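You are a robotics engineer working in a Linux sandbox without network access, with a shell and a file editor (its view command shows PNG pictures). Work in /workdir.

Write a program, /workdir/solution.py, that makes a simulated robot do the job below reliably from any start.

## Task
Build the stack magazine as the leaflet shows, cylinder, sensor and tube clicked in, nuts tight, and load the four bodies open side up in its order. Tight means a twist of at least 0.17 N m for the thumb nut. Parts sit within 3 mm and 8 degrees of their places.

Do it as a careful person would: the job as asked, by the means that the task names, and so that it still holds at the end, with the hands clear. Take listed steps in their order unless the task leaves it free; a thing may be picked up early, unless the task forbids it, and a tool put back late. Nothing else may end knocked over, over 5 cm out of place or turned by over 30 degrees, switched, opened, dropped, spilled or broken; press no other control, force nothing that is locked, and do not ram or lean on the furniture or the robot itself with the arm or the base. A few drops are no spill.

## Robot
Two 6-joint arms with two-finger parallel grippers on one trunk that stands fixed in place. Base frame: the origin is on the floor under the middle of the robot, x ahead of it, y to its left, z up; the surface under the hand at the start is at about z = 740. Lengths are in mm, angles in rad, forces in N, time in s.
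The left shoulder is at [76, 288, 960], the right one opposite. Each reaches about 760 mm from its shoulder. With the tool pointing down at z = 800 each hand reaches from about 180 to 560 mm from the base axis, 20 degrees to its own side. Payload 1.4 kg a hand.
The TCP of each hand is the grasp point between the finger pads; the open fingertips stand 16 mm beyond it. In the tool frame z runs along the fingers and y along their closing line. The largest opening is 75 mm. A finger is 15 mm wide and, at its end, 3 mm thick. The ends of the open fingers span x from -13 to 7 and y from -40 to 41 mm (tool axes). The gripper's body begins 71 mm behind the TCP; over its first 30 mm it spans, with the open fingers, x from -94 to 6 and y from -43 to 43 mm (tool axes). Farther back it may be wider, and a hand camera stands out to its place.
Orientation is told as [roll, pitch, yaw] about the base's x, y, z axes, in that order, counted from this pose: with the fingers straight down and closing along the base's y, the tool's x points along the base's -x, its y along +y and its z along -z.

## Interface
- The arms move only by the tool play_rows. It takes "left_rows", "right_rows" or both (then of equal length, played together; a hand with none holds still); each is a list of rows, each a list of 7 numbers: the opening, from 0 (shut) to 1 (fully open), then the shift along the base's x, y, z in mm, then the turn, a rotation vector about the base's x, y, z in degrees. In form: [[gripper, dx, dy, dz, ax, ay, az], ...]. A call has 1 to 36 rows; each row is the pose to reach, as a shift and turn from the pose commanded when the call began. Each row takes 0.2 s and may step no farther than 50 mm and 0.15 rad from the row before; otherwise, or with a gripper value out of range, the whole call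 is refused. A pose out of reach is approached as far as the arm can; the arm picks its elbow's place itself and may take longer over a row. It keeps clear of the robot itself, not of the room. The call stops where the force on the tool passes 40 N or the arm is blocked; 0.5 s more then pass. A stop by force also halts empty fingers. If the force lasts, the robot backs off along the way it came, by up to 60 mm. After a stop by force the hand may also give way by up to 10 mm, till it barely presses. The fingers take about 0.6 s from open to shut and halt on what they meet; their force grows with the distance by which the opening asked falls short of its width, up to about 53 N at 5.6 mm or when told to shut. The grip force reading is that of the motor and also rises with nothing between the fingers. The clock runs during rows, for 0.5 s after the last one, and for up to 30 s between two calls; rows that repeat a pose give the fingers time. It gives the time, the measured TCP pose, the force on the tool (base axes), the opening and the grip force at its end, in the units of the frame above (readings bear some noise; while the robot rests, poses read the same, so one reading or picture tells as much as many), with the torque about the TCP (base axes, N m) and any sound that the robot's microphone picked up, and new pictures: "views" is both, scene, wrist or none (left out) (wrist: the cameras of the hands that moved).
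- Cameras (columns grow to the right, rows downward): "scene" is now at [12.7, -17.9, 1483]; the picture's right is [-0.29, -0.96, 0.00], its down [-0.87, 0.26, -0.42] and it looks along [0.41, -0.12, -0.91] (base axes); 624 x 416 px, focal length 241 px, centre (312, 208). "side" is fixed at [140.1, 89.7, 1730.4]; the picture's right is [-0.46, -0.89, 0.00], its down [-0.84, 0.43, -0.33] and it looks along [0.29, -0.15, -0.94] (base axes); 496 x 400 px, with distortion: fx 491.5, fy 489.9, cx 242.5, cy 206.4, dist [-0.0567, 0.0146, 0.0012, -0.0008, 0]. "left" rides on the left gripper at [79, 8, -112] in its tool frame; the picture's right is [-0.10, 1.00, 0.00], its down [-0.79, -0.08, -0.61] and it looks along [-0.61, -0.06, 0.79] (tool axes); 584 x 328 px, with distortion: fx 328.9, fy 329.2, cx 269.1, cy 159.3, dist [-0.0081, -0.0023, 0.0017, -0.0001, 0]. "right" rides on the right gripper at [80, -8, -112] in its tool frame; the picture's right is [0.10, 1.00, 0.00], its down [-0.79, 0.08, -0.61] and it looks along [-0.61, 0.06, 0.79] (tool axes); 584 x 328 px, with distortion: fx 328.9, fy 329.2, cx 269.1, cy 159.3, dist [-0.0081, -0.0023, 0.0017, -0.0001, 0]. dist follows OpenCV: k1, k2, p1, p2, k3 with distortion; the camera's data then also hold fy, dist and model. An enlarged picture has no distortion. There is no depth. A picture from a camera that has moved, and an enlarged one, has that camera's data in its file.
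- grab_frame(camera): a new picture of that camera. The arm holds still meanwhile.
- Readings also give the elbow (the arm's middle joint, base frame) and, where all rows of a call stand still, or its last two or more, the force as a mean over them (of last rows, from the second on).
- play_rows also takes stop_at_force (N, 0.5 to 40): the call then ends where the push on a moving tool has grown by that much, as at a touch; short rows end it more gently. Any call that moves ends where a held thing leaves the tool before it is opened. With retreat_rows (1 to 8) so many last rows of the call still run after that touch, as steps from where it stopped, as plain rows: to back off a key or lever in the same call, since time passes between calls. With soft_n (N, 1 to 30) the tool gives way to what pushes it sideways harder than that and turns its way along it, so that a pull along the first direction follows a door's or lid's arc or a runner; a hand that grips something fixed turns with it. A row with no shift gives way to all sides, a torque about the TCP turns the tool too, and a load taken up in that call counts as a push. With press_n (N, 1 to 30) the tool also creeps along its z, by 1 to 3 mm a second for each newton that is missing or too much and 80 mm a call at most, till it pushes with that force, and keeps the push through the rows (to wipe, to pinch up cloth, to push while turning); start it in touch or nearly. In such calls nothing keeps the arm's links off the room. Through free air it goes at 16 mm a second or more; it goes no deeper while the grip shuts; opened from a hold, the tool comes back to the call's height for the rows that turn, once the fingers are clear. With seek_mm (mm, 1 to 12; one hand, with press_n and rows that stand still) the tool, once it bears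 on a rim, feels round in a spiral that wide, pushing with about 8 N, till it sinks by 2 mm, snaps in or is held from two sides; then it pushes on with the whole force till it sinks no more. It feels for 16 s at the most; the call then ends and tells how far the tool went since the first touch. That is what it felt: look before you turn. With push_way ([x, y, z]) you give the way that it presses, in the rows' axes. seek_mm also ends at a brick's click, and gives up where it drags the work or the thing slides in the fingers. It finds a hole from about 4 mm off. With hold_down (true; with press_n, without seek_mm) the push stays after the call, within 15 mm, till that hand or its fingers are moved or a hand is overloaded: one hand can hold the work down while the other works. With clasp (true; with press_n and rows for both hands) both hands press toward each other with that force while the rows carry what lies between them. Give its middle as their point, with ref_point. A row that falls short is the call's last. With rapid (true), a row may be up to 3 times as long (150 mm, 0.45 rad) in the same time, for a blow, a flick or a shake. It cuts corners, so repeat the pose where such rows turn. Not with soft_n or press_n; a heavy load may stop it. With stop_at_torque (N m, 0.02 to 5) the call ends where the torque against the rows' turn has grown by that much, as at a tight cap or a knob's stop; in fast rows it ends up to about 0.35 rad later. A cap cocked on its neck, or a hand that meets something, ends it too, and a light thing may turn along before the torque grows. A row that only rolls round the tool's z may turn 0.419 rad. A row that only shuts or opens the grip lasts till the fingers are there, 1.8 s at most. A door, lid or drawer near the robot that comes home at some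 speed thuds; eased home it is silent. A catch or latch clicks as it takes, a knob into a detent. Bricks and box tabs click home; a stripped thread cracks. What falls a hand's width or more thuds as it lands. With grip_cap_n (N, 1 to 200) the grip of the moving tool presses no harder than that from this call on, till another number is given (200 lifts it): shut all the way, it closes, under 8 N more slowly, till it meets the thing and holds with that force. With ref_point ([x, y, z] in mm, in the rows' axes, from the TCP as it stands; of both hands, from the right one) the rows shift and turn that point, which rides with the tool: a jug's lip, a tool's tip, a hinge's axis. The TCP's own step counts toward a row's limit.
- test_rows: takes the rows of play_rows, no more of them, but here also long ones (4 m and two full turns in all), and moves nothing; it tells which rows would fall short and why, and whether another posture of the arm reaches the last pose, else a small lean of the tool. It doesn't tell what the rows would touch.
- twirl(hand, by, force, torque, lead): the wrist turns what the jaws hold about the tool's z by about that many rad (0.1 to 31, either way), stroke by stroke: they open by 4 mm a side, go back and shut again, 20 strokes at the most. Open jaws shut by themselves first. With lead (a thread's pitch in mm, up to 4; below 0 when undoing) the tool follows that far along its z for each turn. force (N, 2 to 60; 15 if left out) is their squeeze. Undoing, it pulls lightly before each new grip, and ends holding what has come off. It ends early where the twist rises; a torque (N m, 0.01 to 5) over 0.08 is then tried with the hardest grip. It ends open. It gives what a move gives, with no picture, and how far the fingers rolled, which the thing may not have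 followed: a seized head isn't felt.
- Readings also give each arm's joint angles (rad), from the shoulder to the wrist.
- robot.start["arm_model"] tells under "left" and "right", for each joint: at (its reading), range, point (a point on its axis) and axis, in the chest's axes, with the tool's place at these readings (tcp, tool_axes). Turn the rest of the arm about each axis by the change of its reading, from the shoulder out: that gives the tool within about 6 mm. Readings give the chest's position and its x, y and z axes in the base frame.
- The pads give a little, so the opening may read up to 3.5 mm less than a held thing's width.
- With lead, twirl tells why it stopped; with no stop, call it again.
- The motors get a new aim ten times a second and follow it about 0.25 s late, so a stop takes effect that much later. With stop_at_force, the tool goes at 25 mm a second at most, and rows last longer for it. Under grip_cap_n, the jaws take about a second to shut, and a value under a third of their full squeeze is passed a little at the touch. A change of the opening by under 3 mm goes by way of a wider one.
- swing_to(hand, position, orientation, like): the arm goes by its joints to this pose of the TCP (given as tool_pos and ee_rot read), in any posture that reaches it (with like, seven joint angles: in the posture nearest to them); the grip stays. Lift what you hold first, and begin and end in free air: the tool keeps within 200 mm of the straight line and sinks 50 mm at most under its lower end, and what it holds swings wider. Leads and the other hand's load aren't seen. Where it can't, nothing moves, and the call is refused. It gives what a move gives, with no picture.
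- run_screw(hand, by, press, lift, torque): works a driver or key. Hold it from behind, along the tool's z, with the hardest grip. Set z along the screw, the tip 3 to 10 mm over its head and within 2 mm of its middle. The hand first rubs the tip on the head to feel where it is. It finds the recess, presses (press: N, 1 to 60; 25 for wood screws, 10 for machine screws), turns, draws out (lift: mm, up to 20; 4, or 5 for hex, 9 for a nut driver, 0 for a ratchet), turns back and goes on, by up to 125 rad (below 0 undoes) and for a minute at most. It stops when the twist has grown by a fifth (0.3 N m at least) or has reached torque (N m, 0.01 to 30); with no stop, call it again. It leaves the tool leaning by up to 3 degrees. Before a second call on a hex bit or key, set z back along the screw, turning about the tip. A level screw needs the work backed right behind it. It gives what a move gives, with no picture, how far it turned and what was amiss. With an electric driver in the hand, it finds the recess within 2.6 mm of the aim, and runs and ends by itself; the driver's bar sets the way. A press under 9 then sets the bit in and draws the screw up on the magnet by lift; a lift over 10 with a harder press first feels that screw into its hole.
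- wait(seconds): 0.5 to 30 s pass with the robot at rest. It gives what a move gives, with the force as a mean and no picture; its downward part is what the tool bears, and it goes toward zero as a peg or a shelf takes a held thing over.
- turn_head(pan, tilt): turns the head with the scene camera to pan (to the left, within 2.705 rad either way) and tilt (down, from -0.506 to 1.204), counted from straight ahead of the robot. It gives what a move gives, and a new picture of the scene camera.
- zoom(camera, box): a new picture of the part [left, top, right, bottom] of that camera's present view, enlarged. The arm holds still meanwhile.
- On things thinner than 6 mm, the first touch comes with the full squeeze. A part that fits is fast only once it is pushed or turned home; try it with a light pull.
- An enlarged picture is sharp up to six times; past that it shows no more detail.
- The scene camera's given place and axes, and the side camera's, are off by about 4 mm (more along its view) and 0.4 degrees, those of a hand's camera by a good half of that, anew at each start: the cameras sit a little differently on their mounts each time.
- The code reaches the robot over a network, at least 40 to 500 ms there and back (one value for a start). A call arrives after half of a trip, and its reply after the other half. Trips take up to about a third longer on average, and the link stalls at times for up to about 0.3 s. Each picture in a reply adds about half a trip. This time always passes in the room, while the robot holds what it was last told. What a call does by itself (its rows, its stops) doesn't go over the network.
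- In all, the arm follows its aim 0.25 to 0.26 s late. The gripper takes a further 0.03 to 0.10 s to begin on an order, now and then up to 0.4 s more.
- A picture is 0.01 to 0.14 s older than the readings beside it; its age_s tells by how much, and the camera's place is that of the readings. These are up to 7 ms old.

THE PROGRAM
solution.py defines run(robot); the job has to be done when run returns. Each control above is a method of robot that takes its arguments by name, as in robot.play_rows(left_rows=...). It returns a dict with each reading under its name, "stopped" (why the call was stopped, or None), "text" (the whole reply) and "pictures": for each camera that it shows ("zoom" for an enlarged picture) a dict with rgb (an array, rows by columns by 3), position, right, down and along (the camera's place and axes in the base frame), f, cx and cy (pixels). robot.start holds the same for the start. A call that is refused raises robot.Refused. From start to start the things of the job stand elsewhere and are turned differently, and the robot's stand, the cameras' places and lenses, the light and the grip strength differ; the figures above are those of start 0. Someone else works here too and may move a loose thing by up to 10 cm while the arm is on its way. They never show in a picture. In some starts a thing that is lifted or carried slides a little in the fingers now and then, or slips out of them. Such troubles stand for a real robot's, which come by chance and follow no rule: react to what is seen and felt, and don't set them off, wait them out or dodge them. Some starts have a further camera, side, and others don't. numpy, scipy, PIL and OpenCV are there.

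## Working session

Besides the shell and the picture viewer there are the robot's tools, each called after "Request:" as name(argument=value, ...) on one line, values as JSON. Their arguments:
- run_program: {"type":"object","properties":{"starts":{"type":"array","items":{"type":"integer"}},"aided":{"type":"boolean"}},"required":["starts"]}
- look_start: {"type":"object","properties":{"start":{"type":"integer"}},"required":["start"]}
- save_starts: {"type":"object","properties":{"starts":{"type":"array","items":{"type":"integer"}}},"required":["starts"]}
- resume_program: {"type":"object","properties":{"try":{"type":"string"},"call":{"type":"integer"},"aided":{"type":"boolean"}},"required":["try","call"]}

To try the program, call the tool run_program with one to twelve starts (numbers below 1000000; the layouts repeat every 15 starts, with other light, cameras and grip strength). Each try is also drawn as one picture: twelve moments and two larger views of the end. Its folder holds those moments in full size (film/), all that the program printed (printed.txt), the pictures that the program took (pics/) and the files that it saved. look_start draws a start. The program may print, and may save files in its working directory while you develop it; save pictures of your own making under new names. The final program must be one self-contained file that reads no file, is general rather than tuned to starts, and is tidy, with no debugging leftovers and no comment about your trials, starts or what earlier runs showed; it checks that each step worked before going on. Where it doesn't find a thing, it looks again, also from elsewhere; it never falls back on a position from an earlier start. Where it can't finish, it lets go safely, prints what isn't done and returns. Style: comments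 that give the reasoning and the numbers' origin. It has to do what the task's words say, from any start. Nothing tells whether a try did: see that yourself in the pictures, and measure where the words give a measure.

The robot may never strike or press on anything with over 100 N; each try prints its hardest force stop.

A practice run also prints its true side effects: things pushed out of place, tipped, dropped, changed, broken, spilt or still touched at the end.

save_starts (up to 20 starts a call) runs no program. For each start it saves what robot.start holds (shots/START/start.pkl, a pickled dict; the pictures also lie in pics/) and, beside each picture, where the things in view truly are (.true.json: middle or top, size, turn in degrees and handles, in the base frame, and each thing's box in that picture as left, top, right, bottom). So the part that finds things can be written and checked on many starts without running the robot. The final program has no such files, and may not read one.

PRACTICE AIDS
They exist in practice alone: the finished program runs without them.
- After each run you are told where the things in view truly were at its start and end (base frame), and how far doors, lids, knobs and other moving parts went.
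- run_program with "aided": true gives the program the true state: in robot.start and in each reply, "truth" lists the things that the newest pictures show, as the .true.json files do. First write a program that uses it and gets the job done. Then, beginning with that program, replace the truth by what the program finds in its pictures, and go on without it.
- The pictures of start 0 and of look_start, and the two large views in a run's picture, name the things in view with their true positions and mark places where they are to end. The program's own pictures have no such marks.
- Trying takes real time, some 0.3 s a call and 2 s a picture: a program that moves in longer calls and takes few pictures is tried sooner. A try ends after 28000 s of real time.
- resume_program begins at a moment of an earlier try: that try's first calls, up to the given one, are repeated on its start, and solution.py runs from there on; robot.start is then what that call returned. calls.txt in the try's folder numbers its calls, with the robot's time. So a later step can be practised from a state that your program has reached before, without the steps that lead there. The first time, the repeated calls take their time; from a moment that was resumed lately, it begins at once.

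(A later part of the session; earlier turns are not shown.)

```bash
cd /workdir; cat src/80_plan.py src/85_hands.py
```

```text
# ---------------------------------------------------------------------------
# Planning: which hand takes a part, how, and by way of which spot on the table.
# ---------------------------------------------------------------------------

PAD = np.array([-1.0, 0.0, 10.0])  # the point of the pads that takes hold, 6 mm from their end
ROOM_TO_TAKE, ROOM_TO_LEAVE = 14.0, 8.0  # how much wider than the part the fingers stand
LEAST_SLACK, SEAT_SLACK = 0.05, 0.08  # rad; lining up at a seat takes more
STOP_COST = 3.0  # setting a part down on the way counts as much as leaning by 40 degrees twice


class Grips:
    """Ways to hold a part: the tool's poses in the part's frame, each with a width and a cost.

    The hand may lean about its closing line, which is what gives it the reach for far things, and
    take hold a little higher to clear what is beneath. up and after are the upward direction in the
    part's frame where it is taken and where it is left; there the hand leans by lean at most.
    """

    def __init__(self, holds, up=EZ, after=EZ, lean=55 * DEG, rises=(0, 1.5, 3, 4.5)):
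        tools, widths, costs = [], [], []
        rises = [(rise, 0) for rise in rises] if up @ after > 0.9 else list(itertools.product((0, 2, 4), repeat=2))
        for (point, axis, width, cost), way, angle in itertools.product(holds, (1, -1), range(-55, 56, 5)):
            y = way * axis
            z = rot(angle * DEG * y) @ -up
            if after @ z > -np.cos(lean + DEG) or max(abs(up @ y), abs(after @ y)) > 0.01:
                continue
            axes = np.c_[np.cross(y, z), y, z]
            for rise in rises:
                tools.append(pose(point + np.c_[up, after] @ rise - axes @ PAD, axes))
                widths.append(width)
                costs.append(cost + sum(rise) / 10)
        self.tools, self.widths, self.costs = np.reshape(tools, (-1, 4, 4)), np.array(widths), np.array(costs)

    def rate(self, arm, places, relief=None, seat=None):
        """The cost of each grip at each of the part's places, on the table or in a seat's turns:
        infinite if out of reach or blocked."""
        hover, room, least = (seat.depth + 15, ROOM_TO_LEAVE, SEAT_SLACK) if seat else (35, ROOM_TO_TAKE, LEAST_SLACK)
        tools = np.asarray(places)[..., None, :, :] @ self.tools
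        slack = np.minimum(arm.slack(tools), arm.slack(pose(hover * EZ) @ tools) + 0.02)
        lean = np.arccos(np.clip(-tools[..., 2, 2], -1, 1))
        costs = np.where(slack > least, (lean / (35 * DEG)) ** 2 + 0.06 / np.maximum(slack, 0.01), np.inf)
        costs += arm.dislike(tools) + (seat.costs[:, None] if seat else 0)
        for width in set(self.widths) if relief else ():
            chosen = np.isfinite(costs) & (self.widths == width)
            if chosen.any():
                clear = relief.clearance(tools[chosen], cached_points(min(width + room, FULL_OPENING))) >= 0
                costs[chosen] += np.where(clear, 0, np.inf)
        return costs


class Move:
    """One hand takes a thing with the tool at hold (in the thing's frame) and leaves it at goal."""

    def __init__(self, arm, thing, hold, width, goal, cost):
        self.arm, self.thing, self.hold, self.width, self.goal, self.cost = arm, thing, hold, width, goal, cost
        self.path = [thing.place, goal]


def cheapest(moves):
    return min(filter(None, moves), key=lambda move: move.cost, default=None)


def alike(thing):
    """The poses that a thing may be said to have, all with the same side up."""
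    places = thing.place @ thing.kind.spins
    return places[np.linalg.norm(places[:, 2, :3] - places[0, 2, :3], axis=1) < 0.1]


def plan_move(cell, thing, there, seat=None):
    """The best move of a thing to one of the poses there, in that seat or on the table; or None."""
    here = alike(thing)
    grips = Grips(seat.holds, lean=seat.lean) if seat else Grips(thing.kind.holds, here[0, 2, :3], there[0, 2, :3])
    reliefs = cell.relief(), cell.relief(without=thing)
    best = None
    for arm in cell.arms if len(grips.tools) else ():
        take = grips.rate(arm, here, reliefs[0])
        if np.isinf(take).all():
            continue
        leave = grips.rate(arm, there, reliefs[1], seat)
        costs = take.min(0) + leave.min(0) + grips.costs
        k = costs.argmin()
        if costs[k] < (best.cost if best else np.inf):
            spin = inv(thing.place) @ here[take[:, k].argmin()]
            best = Move(arm, thing, spin @ grips.tools[k], grips.widths[k],
                        there[leave[:, k].argmin()] @ inv(spin), costs[k])
    return best


def free_places(cell, thing, lane=None, rest=pose()):
    """Poses on the table in that attitude, by spot and turn, and how much room each leaves round the thing."""
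    spots = itertools.product(np.arange(cell.table_front + 25, 570, 25), np.arange(-420, cell.wall - 100, 30))
    places = np.array([flat_pose(x, y, TABLE_Z, 0) for x, y in spots])[:, None] @ KINDS["nut"].spins @ rest
    rim = apply(places, thing.shape.corners[::3].tolist() + [(0, 0, 0)])
    ground = Shape(1000)
    if lane is not None:
        ground.prism(lane, TABLE_Z, TABLE_Z + 1, "table")
    room = Relief(cell.items([thing]) + cell.fixtures + [(ground, pose())]).distance(rim).min(-1)
    room[rim[..., 0].min(-1) < cell.table_front + 15] = 0
    return places[room.max(1) > 20], room[room.max(1) > 20]


def plan_turn(cell, thing):
    """A move that tips a tumbled thing a quarter turn toward upright, or else takes it to where that can be done.

    Near the table the hand can lean by only about 40 degrees each way, so the thing may have to
    tip through the last 20 degrees by itself.
    """
    def places_for(axes):  # at some 16 of the roomier spots, well in from the table's edge
        places, room = free_places(cell, thing, rest=thing.kind.resting(axes))
        room = np.minimum(room.min(1), places[:, 0, 0, 3] - cell.table_front)
        places = places[room >= np.median(room)]
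        return places[::len(places) // 16 + 1].reshape(-1, 4, 4)

    axes, bare, relief = thing.place[:3, :3], Relief([]), cell.relief(thing)
    stops = places_for(axes)
    costs = np.full(len(stops), np.inf)
    for short, axis in itertools.product(range(0, 21, 5), (EX, -EX, EY, -EY)):
        tipped = axes @ rot((90 - short) * DEG * axis)
        grips = Grips(thing.kind.holds, axes[2], tipped[2])
        if len(grips.tools) and tipped[2, 2] > axes[2, 2] + 0.5:
            goals = places_for(tipped)
            move = plan_move(cell, thing, goals)
            if move:
                return move
            clear = bare.clearance(goals[0] @ grips.tools, cached_points(FULL_OPENING)) >= 0
            for arm in cell.arms if clear.any() else ():
                costs = np.minimum(costs, grips.rate(arm, stops, relief)[:, clear].min(1) + short / 10)
    move = np.isfinite(costs).any() and plan_move(cell, thing, stops[costs < costs.min() + 1.5])
    if not move:
        raise Trouble(f"no hand can turn the {thing.name} over")
    return move


def plan_stop(cell, thing, goal, seat, lane=None):
    """The best move of a thing to a free spot, from where it is to go on to goal; or None."""
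    places, room = free_places(cell, thing, lane)
    here = alike(thing)
    first, second = Grips(thing.kind.holds, rises=(1.5, 4.5)), Grips(seat.holds, lean=seat.lean, rises=(0,))
    legs, relief = np.full((2, *room.shape), np.inf), cell.relief()
    for arm in cell.arms:
        take = first.rate(arm, here, relief).min(0) + first.costs
        leave = second.rate(arm, goal @ seat.spins, seat=seat).min(0) + second.costs
        for leg, grips, end in zip(legs, (first, second), (take, leave)):
            if np.isfinite(end).any():
                np.minimum(leg, (grips.rate(arm, places) + end).min(-1), out=leg)
    # Turns that leave the thing the same needn't be the same for both legs.
    legs = legs.reshape(2, len(places), len(thing.kind.spins), -1).min(2)
    places, room = places[:, :legs.shape[2]], room[:, :legs.shape[2]]
    # Where one stop won't do, the thing comes nearer to the ground that both hands share.
    nearer = 4 * STOP_COST + np.linalg.norm(places[..., :2, 3] - (cell.table_front, 0), axis=-1) / 50
    costs = legs[0] + np.minimum(legs[1], nearer) + np.where(room > 20, (35 / np.maximum(room, 1)) ** 2, np.inf)
    for k in np.argsort(costs, axis=None)[:12]:
        move = np.isfinite(costs.flat[k]) and plan_move(cell, thing, places.reshape(-1, 4, 4)[k] @ thing.kind.spins)
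        if move:
            move.cost = costs.flat[k] + STOP_COST
            return move
    return None


def lane_of(move):
    """The outline of the ground that a thing and the hand's low parts sweep along a move's path."""
    hand = apply(move.hold, np.vstack(cached_points(move.width + ROOM_TO_TAKE)))
    points = apply(move.path, np.r_[move.thing.shape.corners, hand]).reshape(-1, 3)
    return outline_of(points[points[:, 2] < TABLE_Z + 65])


def in_lane(cell, move):
    """The parts that are in the way of that move, the nearest to the robot first."""
    lane, now = lane_of(move), outline_of(move.thing.corners)
    things = [t for t in cell.loose() if t is not move.thing
              and beside(lane, t.corners) < min(18, beside(now, t.corners) - 1)]
    return sorted(things, key=lambda t: t.place[0, 3])


def plan_aside(cell, move, base_place):
    """A move of one of the parts that are in another move's way."""
    for thing in in_lane(cell, move):
        seat = next(seat for seat in cell.seats if seat.name == thing.name and not seat.part)
        aside = plan_stop(cell, thing, base_place @ seat.pose, seat, lane_of(move))
        if aside:
            return aside
    raise Trouble(f"no hand can get at the {move.thing.name}")


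def plan_step(cell, seat):
    """The next move toward filling a seat, and whether it ends there."""
    goal, things = cell.base.place @ seat.pose, cell.loose(seat.name)
    direct = cheapest(plan_move(cell, thing, goal @ seat.spins, seat) for thing in things)
    if direct and direct.cost < STOP_COST + 1.5:
        return direct, True
    move = cheapest([direct] + [plan_stop(cell, thing, goal, seat) for thing in things])
    if move:
        return move, move is direct
    # Neighbours are in the way of the grip that would be the best without them.
    wishes = []
    for thing, arm in itertools.product(things, cell.arms):
        here, grips = alike(thing), Grips(thing.kind.holds)
        relief = Relief([(t.shape, t.place) for t in cell.things if t is thing or t not in cell.loose()] + cell.fixtures)
        costs = grips.rate(arm, here, relief) + grips.costs
        wishes += [Move(arm, thing, inv(thing.place) @ here[j] @ grips.tools[k], grips.widths[k], thing.place, costs[j, k])
                   for j, k in np.argwhere(np.isfinite(costs))]
    if not wishes:
        raise Trouble(f"the {seat.name} is out of reach")
    return plan_aside(cell, cheapest(wishes), cell.base.place), False


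def nut_slack(cell, places):
    """How well the studs can be reached from straight above, with the base at each of these places."""
    rolls = KINDS["nut"].spins @ pose(axes=DOWN)
    slack = [[arm.slack(places[:, None] @ pose((*stud, STUD_TOP + 20)) @ rolls) for arm in cell.arms] for stud in STUDS]
    return np.sort(slack)[..., -10].max(1).min(0)  # over more than half a turn of the hand


def towed(place, post, way):
    """The base's pose after one post has been pulled by way; it swings in behind like a trailer.

    Its friction against turning acts as if it stood on a ring of 50 mm radius.
    """
    lever = place[:3, :3] @ (*post, 0)
    angle = wrap(np.arctan2(lever[1], lever[0]) - np.arctan2(way[1], way[0]))
    left = 2 * np.arctan(np.tan(angle / 2) * np.exp(-norm(way) * norm(post) / (50 ** 2 + norm(post) ** 2)))
    return shifted(place, lever + way) @ flat_pose(0, 0, 0, left - angle) @ pose((-post[0], -post[1], 0))


def efforts_at(cell, places):
    """What each part costs with the base at each of these places: as it lies now, and set aside."""
    efforts = {}
    for seat in (seat for seat in cell.seats if not seat.part):
        grips = Grips(seat.holds, lean=seat.lean, rises=(0,))
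        goals = (places @ seat.pose)[:, None] @ seat.spins
        leave = np.array([grips.rate(arm, goals, seat=seat).min(1) + grips.costs for arm in cell.arms])
        for thing in [t for t in cell.loose(seat.name) if t not in efforts][:1]:
            take = np.array([grips.rate(arm, alike(thing)).min(0) for arm in cell.arms])
            stop = leave.min((0, 2)) + STOP_COST + 1
            efforts[thing] = np.minimum((take[:, None] + leave).min((0, 2)), stop), stop
    return efforts


def drags_by(cell, post, holds):
    """The drags by these holds at a post that leave the base well placed, each with the effort of
    the whole job; and the move that leaves it where it is, if that will do."""
    base = cell.base
    ways = np.array([(0, 0, 0), *itertools.product(range(-260, 121, 12), range(-300, 301, 15), [0])], float)
    ways = ways[ways @ base.place[:3, :3] @ (*post, 0) >= 0]  # a trailer can't be pushed
    places = np.array([towed(base.place, post, way) for way in ways])
    corners, fixtures = apply(places, base.shape.corners), Relief(cell.fixtures)
    # Less is asked of the place where it stands than of one to aim at, as a drag ends a little off.
    # It may even stand out over the table's edge, but for its middle and the spots still to be pressed.
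    spare = np.where(ways.any(1), 1, 0)
    good = corners[..., 0].min(1) > cell.table_front
    spots = [(0, 0, 0)] + [seat.pose[:3, 3] for seat in cell.seats if not seat.done]
    good[0] = apply(base.place, spots)[:, 0].min() > cell.table_front + 15
    good &= fixtures.distance(corners).min(1) > 40 + 22 * spare
    if not all(seat.done for seat in cell.seats if seat.name == "nut"):
        good &= nut_slack(cell, places) > SEAT_SLACK + 0.01 + 0.04 * spare
    ways, places = ways[good], places[good]
    efforts = efforts_at(cell, places)
    if good[0]:
        yield Move(None, base, None, 0, base.place, sum(e[0][0] for e in efforts.values()) - 2)
    grips = Grips(holds, rises=(0,))
    relief = Relief([(t.shape, t.place) for t in cell.things if t not in cell.loose()] + cell.fixtures)
    for arm in cell.arms:
        costs = grips.rate(arm, base.place, relief) + grips.rate(arm, places)
        for k in np.flatnonzero(np.isfinite(costs.min(1)) & ways.any(1)):
            grip = costs[k].argmin()
            move = Move(arm, base, grips.tools[grip], grips.widths[grip], places[k], costs[k, grip])
            count = int(norm(ways[k]) / 20) + 1
            move.path = [towed(base.place, post, ways[k] * step / count) for step in range(count + 1)]
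            aside = in_lane(cell, move)
            move.cost += norm(ways[k]) / 100 + sum(e[t in aside][k] for t, e in efforts.items())
            room = fixtures.distance(apply(move.path, base.shape.corners)).min(1)
            if room.min() > min(35, room[0] - 3):  # its far corner swings out toward the leaflet
                yield move


def plan_drag(cell):
    """The drag that brings the base to where the job takes the least effort; None if it had best stay."""
    handles = [(post, [hold for hold in cell.base.kind.holds if hold[0][:2] == post]) for post in STUDS]
    if any(seat.part for seat in cell.seats if seat.name == "bridge"):  # it covers the posts, and doesn't swing
        handles = [((0, 0), [((-45, y, 46), EX, 56, 0) for y in (-38, 0, 38)])]
    move = cheapest(move for post, holds in handles for move in drags_by(cell, post, holds))
    return move if move and move.arm and move.cost < np.inf else None


# ---------------------------------------------------------------------------
# Handling: take a thing, put it down, fit it in.
# ---------------------------------------------------------------------------

LEAST_SUPPORT = 0.4  # true fits find 55 to 100 % of the edges


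def look_from(cell, eyes, target):
    """Takes a picture of target from one of these points; gives the arm that did."""
    (tool, cost), arm = min(((arm.viewpoint(eyes, target), arm) for arm in cell.arms), key=lambda best: best[0][1])
    if cost == np.inf:
        raise Trouble("no hand gets a view")
    arm.travel(tool, look=True)
    return arm


def look_at(cell, thing):
    middle = thing.corners.mean(0)
    return look_from(cell, np.concatenate([middle + r * spokes(EZ, 12) + 190 * EZ for r in (90, 160)]), middle)


def sight(arm, thing):
    """Measures a thing in the hand's newest picture. A second try allows that it was nudged, or
    that the arm is farther off than usual."""
    for _ in range(2):
        fit = arm.fit(arm.view, thing)
        if fit.support > LEAST_SUPPORT:
            arm.believe(fit)
            return
        thing.doubt(6, 5 * DEG)
        arm.belief.fade(arm.foot, 1, [4] * 3)
    raise Trouble(f"the {thing.name} isn't where it was expected")


def take(arm, thing, hold, width):
    """Closes the fingers on a thing, with the tool at hold in the thing's frame."""
    thing.suspect = True  # till it has been put down again
    height = max(thing.corners[:, 2].max() - (thing.place @ hold)[2, 3] + 24, 25)  # the tips 8 mm over it
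    arm.opening = min(width + ROOM_TO_TAKE, FULL_OPENING)
    arm.travel(arm.raised(thing.place @ hold, height + 5), look=True)
    sight(arm, thing)
    for _ in range(3):  # the joints have play, so a correction is checked before the fingers go down
        if gap(arm.tool, arm.raised(thing.place @ hold, height + 2))[0] < 4:
            break
        arm.settle(arm.raised(thing.place @ hold, height))
        sight(arm, thing)
    arm.follow([shifted(thing.place @ hold, 20 * EZ), thing.place @ hold], pace=5, look=True, stop_at_force=25)
    for attempt in range(5):
        sight(arm, thing)
        miss = pose_step(inv(arm.tool) @ thing.place @ hold)
        if norm(miss[:3] / (1.5, 2, 1.2)) < 1 + attempt / 3 and norm(miss[3:]) < 2.5 * DEG:
            break
        if attempt == 4 or (arm.reply[arm.name + "_wrist_force"][2] > 12 and miss[2] > 3):
            raise Trouble(f"the fingers don't get round the {thing.name}")
        arm.settle(thing.place @ hold)
    arm.open(0)
    if not width - 4.5 < arm.width < width + 2:
        arm.open(width + ROOM_TO_TAKE)
        raise Trouble(f"the fingers didn't close squarely on the {thing.name}")
    # Closing centres the thing between the pads and squares it with them.
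    arm.held = thing
    arm.taken = arm.grip = step_pose(miss * [1, 0, 1, 0, 1, 0]) @ inv(hold)


def check_grip(arm):
    """Measures the held thing in a close picture, once as it was taken and once as if it had slid."""
    points = apply(inv(arm.mount) @ arm.grip, arm.held.shape.corners)
    view = arm.close_up(points, 8)
    fit, slid = arm.look_at_held(view, 0), arm.look_at_held(view, 5)
    if slid.support > fit.support + (0.12 if gap(arm.mount @ fit.place, arm.taken)[0] < 2 else -0.04):
        fit, arm.taken = slid, arm.mount @ slid.place
    if fit.support < 0.3:  # in a dim picture, the faint edges of a nut are missed
        raise Trouble(f"the {arm.held.name} doesn't lie in the fingers as it should")
    arm.grip = arm.mount @ fit.place


def leave(arm, height):
    """Lets go, rises by height and takes a picture."""
    arm.held = None
    arm.open(arm.width + 1 + ROOM_TO_LEAVE)
    above = arm.raised(arm.tool, height)
    try:
        arm.follow([above], pace=15, look=True)
    except Trouble:  # the first rows only took a load off, or a finger brushed the part
        arm.follow([above], pace=15, look=True)


def put(arm, goal):
    """Sets the held thing down on the table."""
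    thing = arm.held
    arm.travel(arm.raised(goal @ inv(arm.grip), 20), look=True)
    check_grip(arm)
    tool = goal @ inv(arm.grip)
    arm.follow([shifted(tool, 12 * EZ), shifted(tool, -0.7 * EZ)], pace=5)
    thing.lay(shifted(thing.kind.landing(arm.tool @ arm.grip), TABLE_Z * EZ), 1.5, 2 * DEG)
    if abs(goal[2, :3]).max() < 0.999:  # it tips onto its face, and a round thing may roll on
        thing.doubt(5, 5 * DEG)
    leave(arm, 30)
    sight(arm, thing)
    thing.suspect = False


def set_aside(arm):
    """Lowers the held thing onto the nearest free spot, by touch, as it may lie askew in the fingers."""
    places, room = free_places(arm.cell, arm.held, rest=arm.held.kind.resting(arm.held.place[:3, :3]))
    tools = places[room > 25] @ inv(arm.grip)
    costs = np.linalg.norm(tools - arm.tool, axis=-2) @ (1, 0, 1, 0.01)
    good = np.minimum(arm.slack(tools), arm.slack(pose(30 * EZ) @ tools)) > LEAST_SLACK
    good &= arm.cell.relief(arm.held).clearance(tools, cached_points(round(arm.width + 10))) > -2
    tool = tools[np.where(good, costs, np.inf).argmin()] if good.any() else arm.held.place @ inv(arm.grip)
    arm.travel(arm.raised(tool, 30))
    arm.follow([shifted(tool, 18 * EZ)], pace=6)
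    arm.press(3, 3)
    arm.held.lay(shifted(arm.held.kind.landing(arm.tool @ arm.grip), TABLE_Z * EZ), 4, 10 * DEG)
    leave(arm, 50)


def offset(place, goal, points):
    """How far the worst of these points of a thing at place lies beside its goal."""
    return np.linalg.norm((apply(place, points) - apply(goal, points))[:, :2], axis=1).max()


def line_up(arm, base, seat, points, play):
    """Brings the held thing to seat, in the base's frame, and gives the tool's best pose to aim at.

    Each move ends a little off at random, so later misses are only corrected in part.
    """
    aim = base.place @ seat @ inv(arm.grip)
    for attempt in range(1, 7):
        arm.settle(aim)
        sight(arm, base)
        miss = offset(arm.tool @ arm.grip, base.place @ seat, points)
        aim = between(arm.tool, base.place @ seat @ inv(arm.grip), max(1 / attempt, (miss - 1) / max(miss, 1)))
        if miss < play * (0.7 + 0.3 * attempt):
            return aim
    raise Trouble(f"the {arm.held.name} can't be lined up")


def drag(move):
    """Pulls the base along; of a long way, only the first 100 mm."""
    arm, base = move.arm, move.thing
    path = move.path if len(move.path) < 9 else move.path[:6]
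    take(arm, base, move.hold, move.width)
    arm.held = None  # it stays on the table
    tools = [place @ inv(path[0]) @ arm.tool for place in path]
    # The soft arm trails its aim by 9 mm under the base's friction, and by more at times.
    lead = 9 * unit((tools[-1] - arm.tool)[:3, 3])
    with contextlib.suppress(Trouble):
        arm.follow(tools[1:] + [shifted(tools[-1], lead)], pace=8)
    if not arm.reply["stopped"]:
        arm.play([np.r_[-lead, 0, 0, 0]])
    k = np.argmin([gap(tool, arm.tool)[0] for tool in tools])
    base.lay(shifted(path[k], (arm.tool - tools[k])[:3, 3] * [1, 1, 0]), 8, 8 * DEG)
    leave(arm, 70)
    sight(arm, base)
```

```bash
cd /workdir; cat src/87_fit.py src/88_stack.py
```

```text
# ---------------------------------------------------------------------------
# Fitting the parts in.
# ---------------------------------------------------------------------------

BRIDGE_TOP = 51.9
PUSHER_STOP = 4.8  # the pusher's x on the base when it touches the end of its channel
PITCH = 1.0  # of the studs' M6 thread
# Where to aim beside the seat after a miss, along the camera's view and across it.
SIDESTEPS = ((0, 0), (0, 0), (0.8, 0), (-0.8, 0), (0, 0.7), (0, -0.7), (1.5, 0), (-1.5, 0))


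def miss_of(arm, place):
    """How far the held part is from that place on the base, in the base's axes, by the newest picture."""
    base = arm.cell.base
    base.doubt(0.5, 0.3 * DEG)
    sight(arm, base)
    return (inv(base.place) @ arm.tool @ arm.grip - place)[:3, 3]


def push_home(arm, seat, place):
    """Pushes the lined-up part down, the harder the surer it is in its guides; tells if it is home."""
    for force in (6, 12, 20, 30) if seat.clicks else (6, 12):
        arm.press(force, 1.6 + seat.depth / 20, views="wrist")
        if seat.clicks and arm.clicked:
            return True
        height = miss_of(arm, place)[2]
        if height < 2.6 and not seat.clicks:
            return True
        if height > seat.depth - 2.2:
            # It stands on the rim, whose height is known. That tells how far it is from the
            # camera, which the picture of a small part leaves open by a millimetre or two.
            ray = unit((arm.grip - arm.mount)[:3, 3])
            sink = arm.tool[2, :3] @ ray
            arm.taken = shifted(arm.grip, ray * np.clip((seat.depth - height) * sink / (sink ** 2 + 0.2), -2, 2))
            return False
    return False


def edge_first(arm, aim):
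    """Poses that lead the tube into its bore from aim, 3 mm above it.

    The bore leaves it only 0.5 mm a side. Tipped by 9 degrees, its low edge dips 4 mm into the
    bore. It is pushed that way while it barely rests on the rim, or it would wedge there; the
    soft arm's aim goes 7 mm too far, so that the bore's wall centres it. Then it is set upright.
    """
    bottom, level = (aim @ arm.grip)[:3, 3], unit(aim[:3, 1] * [1, 1, 0])
    steps = ((-4, 3, 9), (-4, -3.5, 9), (7, -4.5, 9), (7, -9.5, 9), (4.5, -10, 5), (0.5, -10.5, 0))
    ways = [[pose(bottom + ahead * np.cross(axis, EZ) + up * EZ, rot(tip * DEG * axis)) @ pose(-bottom) @ aim
             for ahead, up, tip in steps] for axis in (level, -level)]
    return max(ways, key=lambda way: arm.slack(np.array(way)).min())


def insert(arm, seat, place):
    """Brings the held part to its place on the base. After a miss it lifts it and tries again."""
    base, thing = arm.cell.base, arm.held
    points = thing.shape.corners * [1, 1, 0] if len(thing.kind.spins) < ROUND else np.zeros((1, 3))
    arm.travel(base.place @ shifted(place, (seat.depth + 12) * EZ) @ inv(arm.grip), look=True)
    arm.clicked = False
    for along, across in SIDESTEPS:
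        check_grip(arm)
        sight(arm, base)
        side = (inv(base.place) @ arm.tool)[:3, 1]
        above = shifted(place, along * np.cross(side, EZ) + across * side + (seat.depth + 3) * EZ)
        aim = line_up(arm, base, above, points, seat.play)
        if seat.name == "tube":
            arm.follow(edge_first(arm, aim), pace=1.6)
        else:
            arm.follow([aim, shifted(aim, -7 * EZ)], pace=1.2)
        home = push_home(arm, seat, place)
        arm.ease()
        if home:
            return
        # A light pull tells a part that is fast, though no click was heard, from a loose one.
        arm.follow([shifted(arm.tool, 5 * EZ)], pace=2, look=True)
        if seat.clicks and (arm.clicked or miss_of(arm, place)[2] < 1):
            return
        arm.follow([base.place @ shifted(above, 5 * EZ) @ inv(arm.grip)], pace=4, look=True)
    raise Trouble(f"the {thing.name} doesn't go in")


def push_to_stop(arm):
    """Slides the held pusher to the end of its channel, where its hole meets the cylinder's pin."""
    base, start = arm.cell.base, arm.tool
    way = base.place[:3, 0]
    for pushed in (4, 6.5, 9, 11.5):
        arm.follow([shifted(arm.tool, (4 if pushed == 4 else 2.5) * way)], pace=1, look=True)
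        base.doubt(1, 0.5 * DEG)
        sight(arm, base)
        if (inv(base.place) @ arm.tool @ arm.grip)[0, 3] > PUSHER_STOP - 1.2:
            break
    # The soft arm would spring forward as the fingers open.
    arm.follow([shifted(arm.tool, min((arm.tool - start)[:3, 3] @ way + 2 - pushed, 0) * way)], pace=2)


def seated(arm, thing, shift, turn):
    """Measures a fitted part, which may be that far off: its pose on the base, and the fit's support."""
    fit = arm.fit(arm.view, thing, spread(shift, turn))
    return inv(thing.host.place) @ arm.eye(arm.view)[0] @ fit.place, fit.support


def upside_down(arm, place):
    """Tells if the nut that has just been put on its stud is the wrong way up, as after a fall.
    Its faces look alike, but then it slides past the start of the thread, 6 mm down to the bridge."""
    arm.frame()
    if miss_of(arm, place)[2] > -3.5:
        return False
    check_grip(arm)  # it may only have slid in the fingers
    return miss_of(arm, place)[2] < -3.5


def round_nut(nut, yaws):
    """The upright tool's poses round a nut on its stud. At this height the pads cover the nut all
    along its way, and their tips clear the bridge by 4 mm."""
    point = apply(nut.host.place, (*nut.seat[:2, 3], BRIDGE_TOP + 10))
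    return np.array([flat_pose(*point, yaw) for yaw in yaws]).reshape(-1, 4, 4) @ pose(-DOWN @ PAD, DOWN)


def arc_round(arm, nut):
    """The yaws of the longest sweep, clockwise and about half a turn, that a hand can make round a nut."""
    out = nut.place[:3, 3] - SHOULDERS[arm.name]
    yaws = np.arctan2(out[1], out[0]) + np.arange(2.1, -2.1, -0.13)
    tools = round_nut(nut, yaws)
    free = (arm.slack(tools) > LEAST_SLACK) & (arm.cell.relief(nut).clearance(tools, cached_points(32)) > -1)
    runs = [list(run) for ok, run in itertools.groupby(range(len(free)), free.__getitem__) if ok]
    run = max(runs, key=len, default=[])
    spare = max(len(run) - 27, 0) // 2
    return yaws[run[spare:spare + 27]]


def reach_nut(cell, nut, holder):
    """Brings round a nut the fingers that can turn it the farthest; gives that arm and its sweep.
    holder is the arm that has just put the nut on its stud, if any."""
    arcs = {arm: arc_round(arm, nut) for arm in cell.arms}
    arm = max(arcs, key=lambda arm: len(arcs[arm]) * (1.4 if arm is holder else 1)
              / (1 + arm.dislike(round_nut(nut, arcs[arm][4:5])).sum()))
    yaws = arcs[arm]
    if len(yaws) < 8:
        raise Trouble("no hand has room to turn the nut")
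    if arm is holder and min(gap(arm.tool, tool)[1] for tool in round_nut(nut, yaws)) < 0.3:
        return arm, yaws
    if holder:
        leave(holder, 45)
    arm.opening = 32
    arm.travel(arm.raised(round_nut(nut, yaws)[4], 25), look=True)
    sight(arm, cell.base)
    arm.settle(shifted(round_nut(nut, yaws)[4], 14 * EZ))
    sight(arm, cell.base)
    arm.follow([round_nut(nut, yaws)[4]], pace=4)
    return arm, yaws


def regrip(arm, nut, yaws):
    """Opens the fingers, takes them back round the nut to the first of these yaws, and shuts them."""
    base = nut.host
    here = np.argmin([gap(arm.tool, tool)[1] for tool in round_nut(nut, yaws)])
    moved = arm.reply["stopped"] or gap(arm.tool, round_nut(nut, yaws)[here])[0] > 4
    arm.open(32, **({"views": "wrist"} if moved else {}))
    if moved:  # a hard twist may have taken the loose base along
        base.doubt(3, 3 * DEG)
        sight(arm, base)
    arm.follow(round_nut(nut, yaws[here::-1]), pace=40, look=True)
    for attempt in range(3):
        base.doubt(0.5, 0.3 * DEG)
        sight(arm, base)
        if gap(arm.tool, round_nut(nut, yaws)[0])[0] < 3 + attempt:
            break
        arm.settle(round_nut(nut, yaws)[0])
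    place, support = seated(arm, nut, (0.2, 0.2, 2), 0.5 * DEG)
    if support > LEAST_SUPPORT:
        nut.seat = shifted(nut.seat, (place - nut.seat)[2, 3] * EZ)
    arm.open(0)
    if not 18 < arm.width < 24:
        raise Trouble("the fingers didn't close squarely on the nut")


def turn_nut(arm, nut, turns, **options):
    """Turns the gripped nut clockwise through these angles; gives the twist that is felt at the end."""
    axis, tool = pose(nut.place[:3, 3]), arm.tool
    tools = [axis @ flat_pose(0, 0, -PITCH * turn / (2 * np.pi), -turn) @ inv(axis) @ tool for turn in turns]
    reply = arm.play([row_to(arm.reading, arm.reading_for(tool)) for tool in tools], **options)
    return reply[arm.name + "_moment"][2]


def tighten(arm, yaws, nut):
    """Runs a nut down its stud, stroke by stroke, and pulls it tight.

    Once it bears on the bridge the twist grows by 1 N m for each rad, and at about 0.4 N m the
    pads slip or the loose base turns along, which spares the thread. A stroke's stop at 0.3 N m
    includes the joints' friction, so a pull of 0.55 rad follows, and the twist must then stand well
    over the 0.17 N m asked for. Where that friction hides some of it, a second stroke that is
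    stopped at once bears the first one out.
    """
    free, bears, pulls = [0.06], False, 0  # free: the twist that is felt while the nut runs freely
    for _ in range(560 // (len(yaws) - 4)):  # 11 turns; the thread takes 6
        regrip(arm, nut, yaws)
        if bears:
            twist = turn_nut(arm, nut, np.minimum(0.05 * np.arange(1, 14), 0.55)) - np.median(free)
            if twist > (0.1 if pulls else 0.22):
                return leave(arm, 45)
            bears, pulls = False, pulls + 1
        else:
            start = arm.tool
            twist = turn_nut(arm, nut, 0.13 * np.arange(1, len(yaws) - 3), stop_at_torque=0.3)
            hard = arm.reply["stopped"] or twist - np.median(free) > 0.2
            free += [] if hard else [twist]
            bears = hard and nut.seat[2, 3] < BRIDGE_TOP + 3.5  # the picture puts it up to 2.5 mm too high
            pulls *= bool(arm.reply["stopped"] and gap(start, arm.tool)[1] < 0.7)
    raise Trouble("the nut doesn't get tight")


# ---------------------------------------------------------------------------
# Loading the bodies.
# ---------------------------------------------------------------------------

STACK_FOOT = pose((-45, 0, 12.5))  # on the channel's floor, under the tube
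BRIDGE_EDGE, BRIDGE_BOTTOM = -73.0, 38.0  # the bridge's x toward the channel's open end, and its z


def drop_in(arm, seat, place):
    """Lowers the held body 10 mm into the tube, which is as far as the fingers allow, and lets it fall.

    The first one has to pass between the channel's walls, with 1.3 mm a side to spare. It is tried
    anew, with less and less strictness, till it hangs right over their middle.
    """
    base, drift = arm.cell.base, np.zeros(3)
    arm.travel(base.place @ shifted(place, (seat.depth + 12) * EZ) @ inv(arm.grip), look=True)
    for attempt in range(8):
        check_grip(arm)
        sight(arm, base)
        aim = line_up(arm, base, shifted(place, (seat.depth + 3) * EZ), np.zeros((1, 3)), seat.play)
        arm.follow([aim, shifted(aim, -(seat.depth + 3) * EZ - base.place[:3, :3] @ drift)], pace=1.5, look=True)
        miss = miss_of(arm, place)
        if (np.abs(miss) < ((4, 4, 4) if arm.cell.stack else (1.2 + 0.2 * attempt, 0.35 + 0.1 * attempt, 4))).all():
            return arm.drop()
        drift[:2] += np.clip(miss[:2], -1, 1) / (attempt + 2)
        arm.follow([shifted(aim, 5 * EZ)], pace=3, look=True)
    raise Trouble(f"the {arm.held.name} doesn't go into the tube")


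def find_body(arm, body, guesses, shift):
    """Measures a body in a close picture, trying each of these poses on the base, which may be off
    by shift. Gives the support of the best fit, and the body's position on the base by it."""
    base, seat = body.host, body.seat
    sight(arm, base)
    view = arm.close_up(apply(inv(arm.eye(arm.view)[0]) @ base.place @ guesses[0], body.shape.corners), 14)
    found = []
    for body.seat in guesses:
        fit = arm.fit(view, body, spread(shift, 1 * DEG), doubt=5)
        found.append((fit.support, (inv(base.place) @ arm.eye(view)[0] @ fit.place)[:3, 3]))
    body.seat = seat
    return best_match(found)


def confirm_top(cell):
    """Checks, by a look down the tube, that the newest body has dropped onto the ones before it.
    Its size in the picture tells how high it is. Tells if it was seen, as the first one may not be."""
    body, below, too_high = cell.stack[-1], len(cell.stack) - 1, 0
    body.seat = shifted(STACK_FOOT, 25 * below * EZ)
    guesses = [shifted(body.seat, height * EZ) for height in range(0, 105 - 25 * below, 12)][::-1]
    for _ in range(3):
        rim = apply(cell.base.place @ STACK_FOOT, 114 * EZ)
        arm = look_from(cell, rim + np.array([(0, 0, 0), *(10 * spokes(EZ, 8)), *(20 * spokes(EZ, 8))]) + 170 * EZ, rim)
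        support, position = find_body(arm, body, guesses, (1.5, 1.5, 5))
        if support > LEAST_SUPPORT and abs(position[2] - body.seat[2, 3]) < 8:
            return True
        too_high += support > LEAST_SUPPORT and abs(position[2] - BRIDGE_BOTTOM) < 10
        arm.mishaps.append(arm.tool)
    cell.jammed = not below and too_high > 1
    if below or cell.jammed:
        raise Trouble(f"the {body.name} hasn't dropped to its place")
    return False


def lift_out(arm, seat, height):
    """Draws the gripped part up out of its seat, whose step is then to be done anew, and sets it on the table."""
    thing = arm.held
    thing.lay(shifted(thing.kind.landing(thing.place), TABLE_Z * EZ), 5, 10 * DEG)
    thing.suspect, seat.part, seat.done = True, None, False
    arm.follow([shifted(arm.tool, height * EZ)], pace=2)
    set_aside(arm)


def unjam(cell):
    """The first body has caught on a wall of the channel and hangs askew in the bridge. Neither
    shaking nor a push frees it, so the tube, whose catch gives at about 5 N, comes off again, and
    the fingers take the body out by the 5 mm that stand over the bridge."""
    base, (tube_seat, seat) = cell.base, cell.seats[6:8]
    if tube_seat.part:
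        move = plan_move(cell, tube_seat.part, alike(tube_seat.part))
        if not move:
            raise Trouble("no hand can get at the tube")
        take(move.arm, move.thing, move.hold, move.width)
        lift_out(move.arm, tube_seat, 30)
    body = seat.part
    body.seat = shifted(STACK_FOOT, 20 * EZ)
    # It leans across the channel, so the fingers close along it.
    holds = [flat_pose(*STACK_FOOT[:2, 3], BRIDGE_TOP + 6.8, yaw) @ pose(-DOWN @ PAD, DOWN) for yaw in (-90 * DEG, 90 * DEG)]
    arm, hold = max(itertools.product(cell.arms, holds), key=lambda way: way[0].slack(base.place @ way[1]))
    arm.opening = 54
    arm.travel(arm.raised(base.place @ hold, 30), look=True)
    for height in (10, 2, 0):
        sight(arm, base)
        arm.settle(shifted(base.place @ hold, height * EZ))
    arm.open(0)
    cell.jammed = False
    if arm.width < 30:
        leave(arm, 45)  # it has dropped by itself
        return
    arm.held, arm.grip = body, inv(arm.tool) @ body.place
    lift_out(arm, seat, 28)


def find_lowest(cell):
    """Measures the lowest body, by a look under the bridge from the channel's open end. Gives how
    far it lies from the tube's axis toward that end; None if it isn't seen."""
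    base, body = cell.base, cell.stack[0]
    eyes = [(-65 - far * np.cos(angle * DEG), far * np.sin(angle * DEG), 185)
            for angle in (0, -15, 15, -30, 30, -45) for far in (150, 120, 190)]
    for _ in range(3):
        arm = look_from(cell, apply(base.place, eyes), apply(base.place, (-65, 0, 20)))
        support, position = find_body(arm, body, [shifted(STACK_FOOT, -out * EX) for out in (0, 6, 12)], (3, 0.7, 0.3))
        if support > LEAST_SUPPORT and position[0] < STACK_FOOT[0, 3] + 3.5:  # the pusher stands beyond that
            body.seat = pose((*position[:2], STACK_FOOT[2, 3]))
            return STACK_FOOT[0, 3] - position[0]
        arm.mishaps.append(arm.tool)
    return None


def poke(cell):
    """The arm, and its tool's pose on the base, whose shut fingers best reach under the bridge to
    touch a body that stands in its place."""
    angles = list(itertools.product(range(-30, 31, 15), range(-60, -29, 5), range(0, 360, 15)))
    tools = np.array([pose(axes=axes @ DOWN) for axes in Rotation.from_euler("ZYZ", angles, degrees=True).as_matrix()])
    groups, tips = cached_points(0), apply(tools, cached_points(0)[0])
    middle = 16 * tools[:, :3, 2]  # of the fingers' ends
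    tips -= middle[:, None]
    ahead = (tips[..., 0] + np.sqrt(np.maximum(20 ** 2 - tips[..., 1] ** 2, 0))).max(1)
    tools[:, :3, 3] = STACK_FOOT[:3, 3] - middle - np.outer(ahead, EX) + np.outer(4 - tips[..., 2].min(1), EZ)
    x, _, z = np.moveaxis(apply(tools, np.vstack(groups)), -1, 0)
    room = np.maximum(BRIDGE_EDGE - x, BRIDGE_BOTTOM - z).min(1)
    ends, starts = cell.base.place @ tools, cell.base.place @ pose(-18 * EX) @ tools
    free = (cell.relief().clearance(starts, groups) > 0) & (room > 0.5)
    costs = [np.where(free & (np.minimum(arm.slack(ends), arm.slack(starts)) > SEAT_SLACK),
                      arm.dislike(starts) + 0.06 / np.abs(arm.slack(ends)) - np.minimum(room, 4) / 4, np.inf)
             for arm in cell.arms]
    if np.min(costs) == np.inf:
        raise Trouble("no hand gets under the bridge")
    hand, best = np.unravel_index(np.argmin(costs), np.shape(costs))
    return cell.arms[hand], tools[best]


def centre_lowest(cell):
    """Nothing holds the lowest body toward the channel's open end, and its fall may have sent it
    some way there. If so, it is pushed back under the tube. Tells if it was seen in its place."""
    base = cell.base
    for _ in range(4):
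        out = find_lowest(cell)
        if out is None or out < 2:
            return out is not None
        arm, end = poke(cell)
        start, arm.opening = pose(-18 * EX) @ end, 0
        arm.travel(arm.raised(base.place @ start, 25), look=True)
        sight(arm, base)
        arm.settle(shifted(base.place @ start, 6 * EZ))
        sight(arm, base)
        arm.follow([base.place @ start, base.place @ end], pace=1.5)
        arm.follow([base.place @ start, arm.raised(base.place @ start, 40)], pace=6)
    raise Trouble("the lowest body doesn't get under the tube")
```

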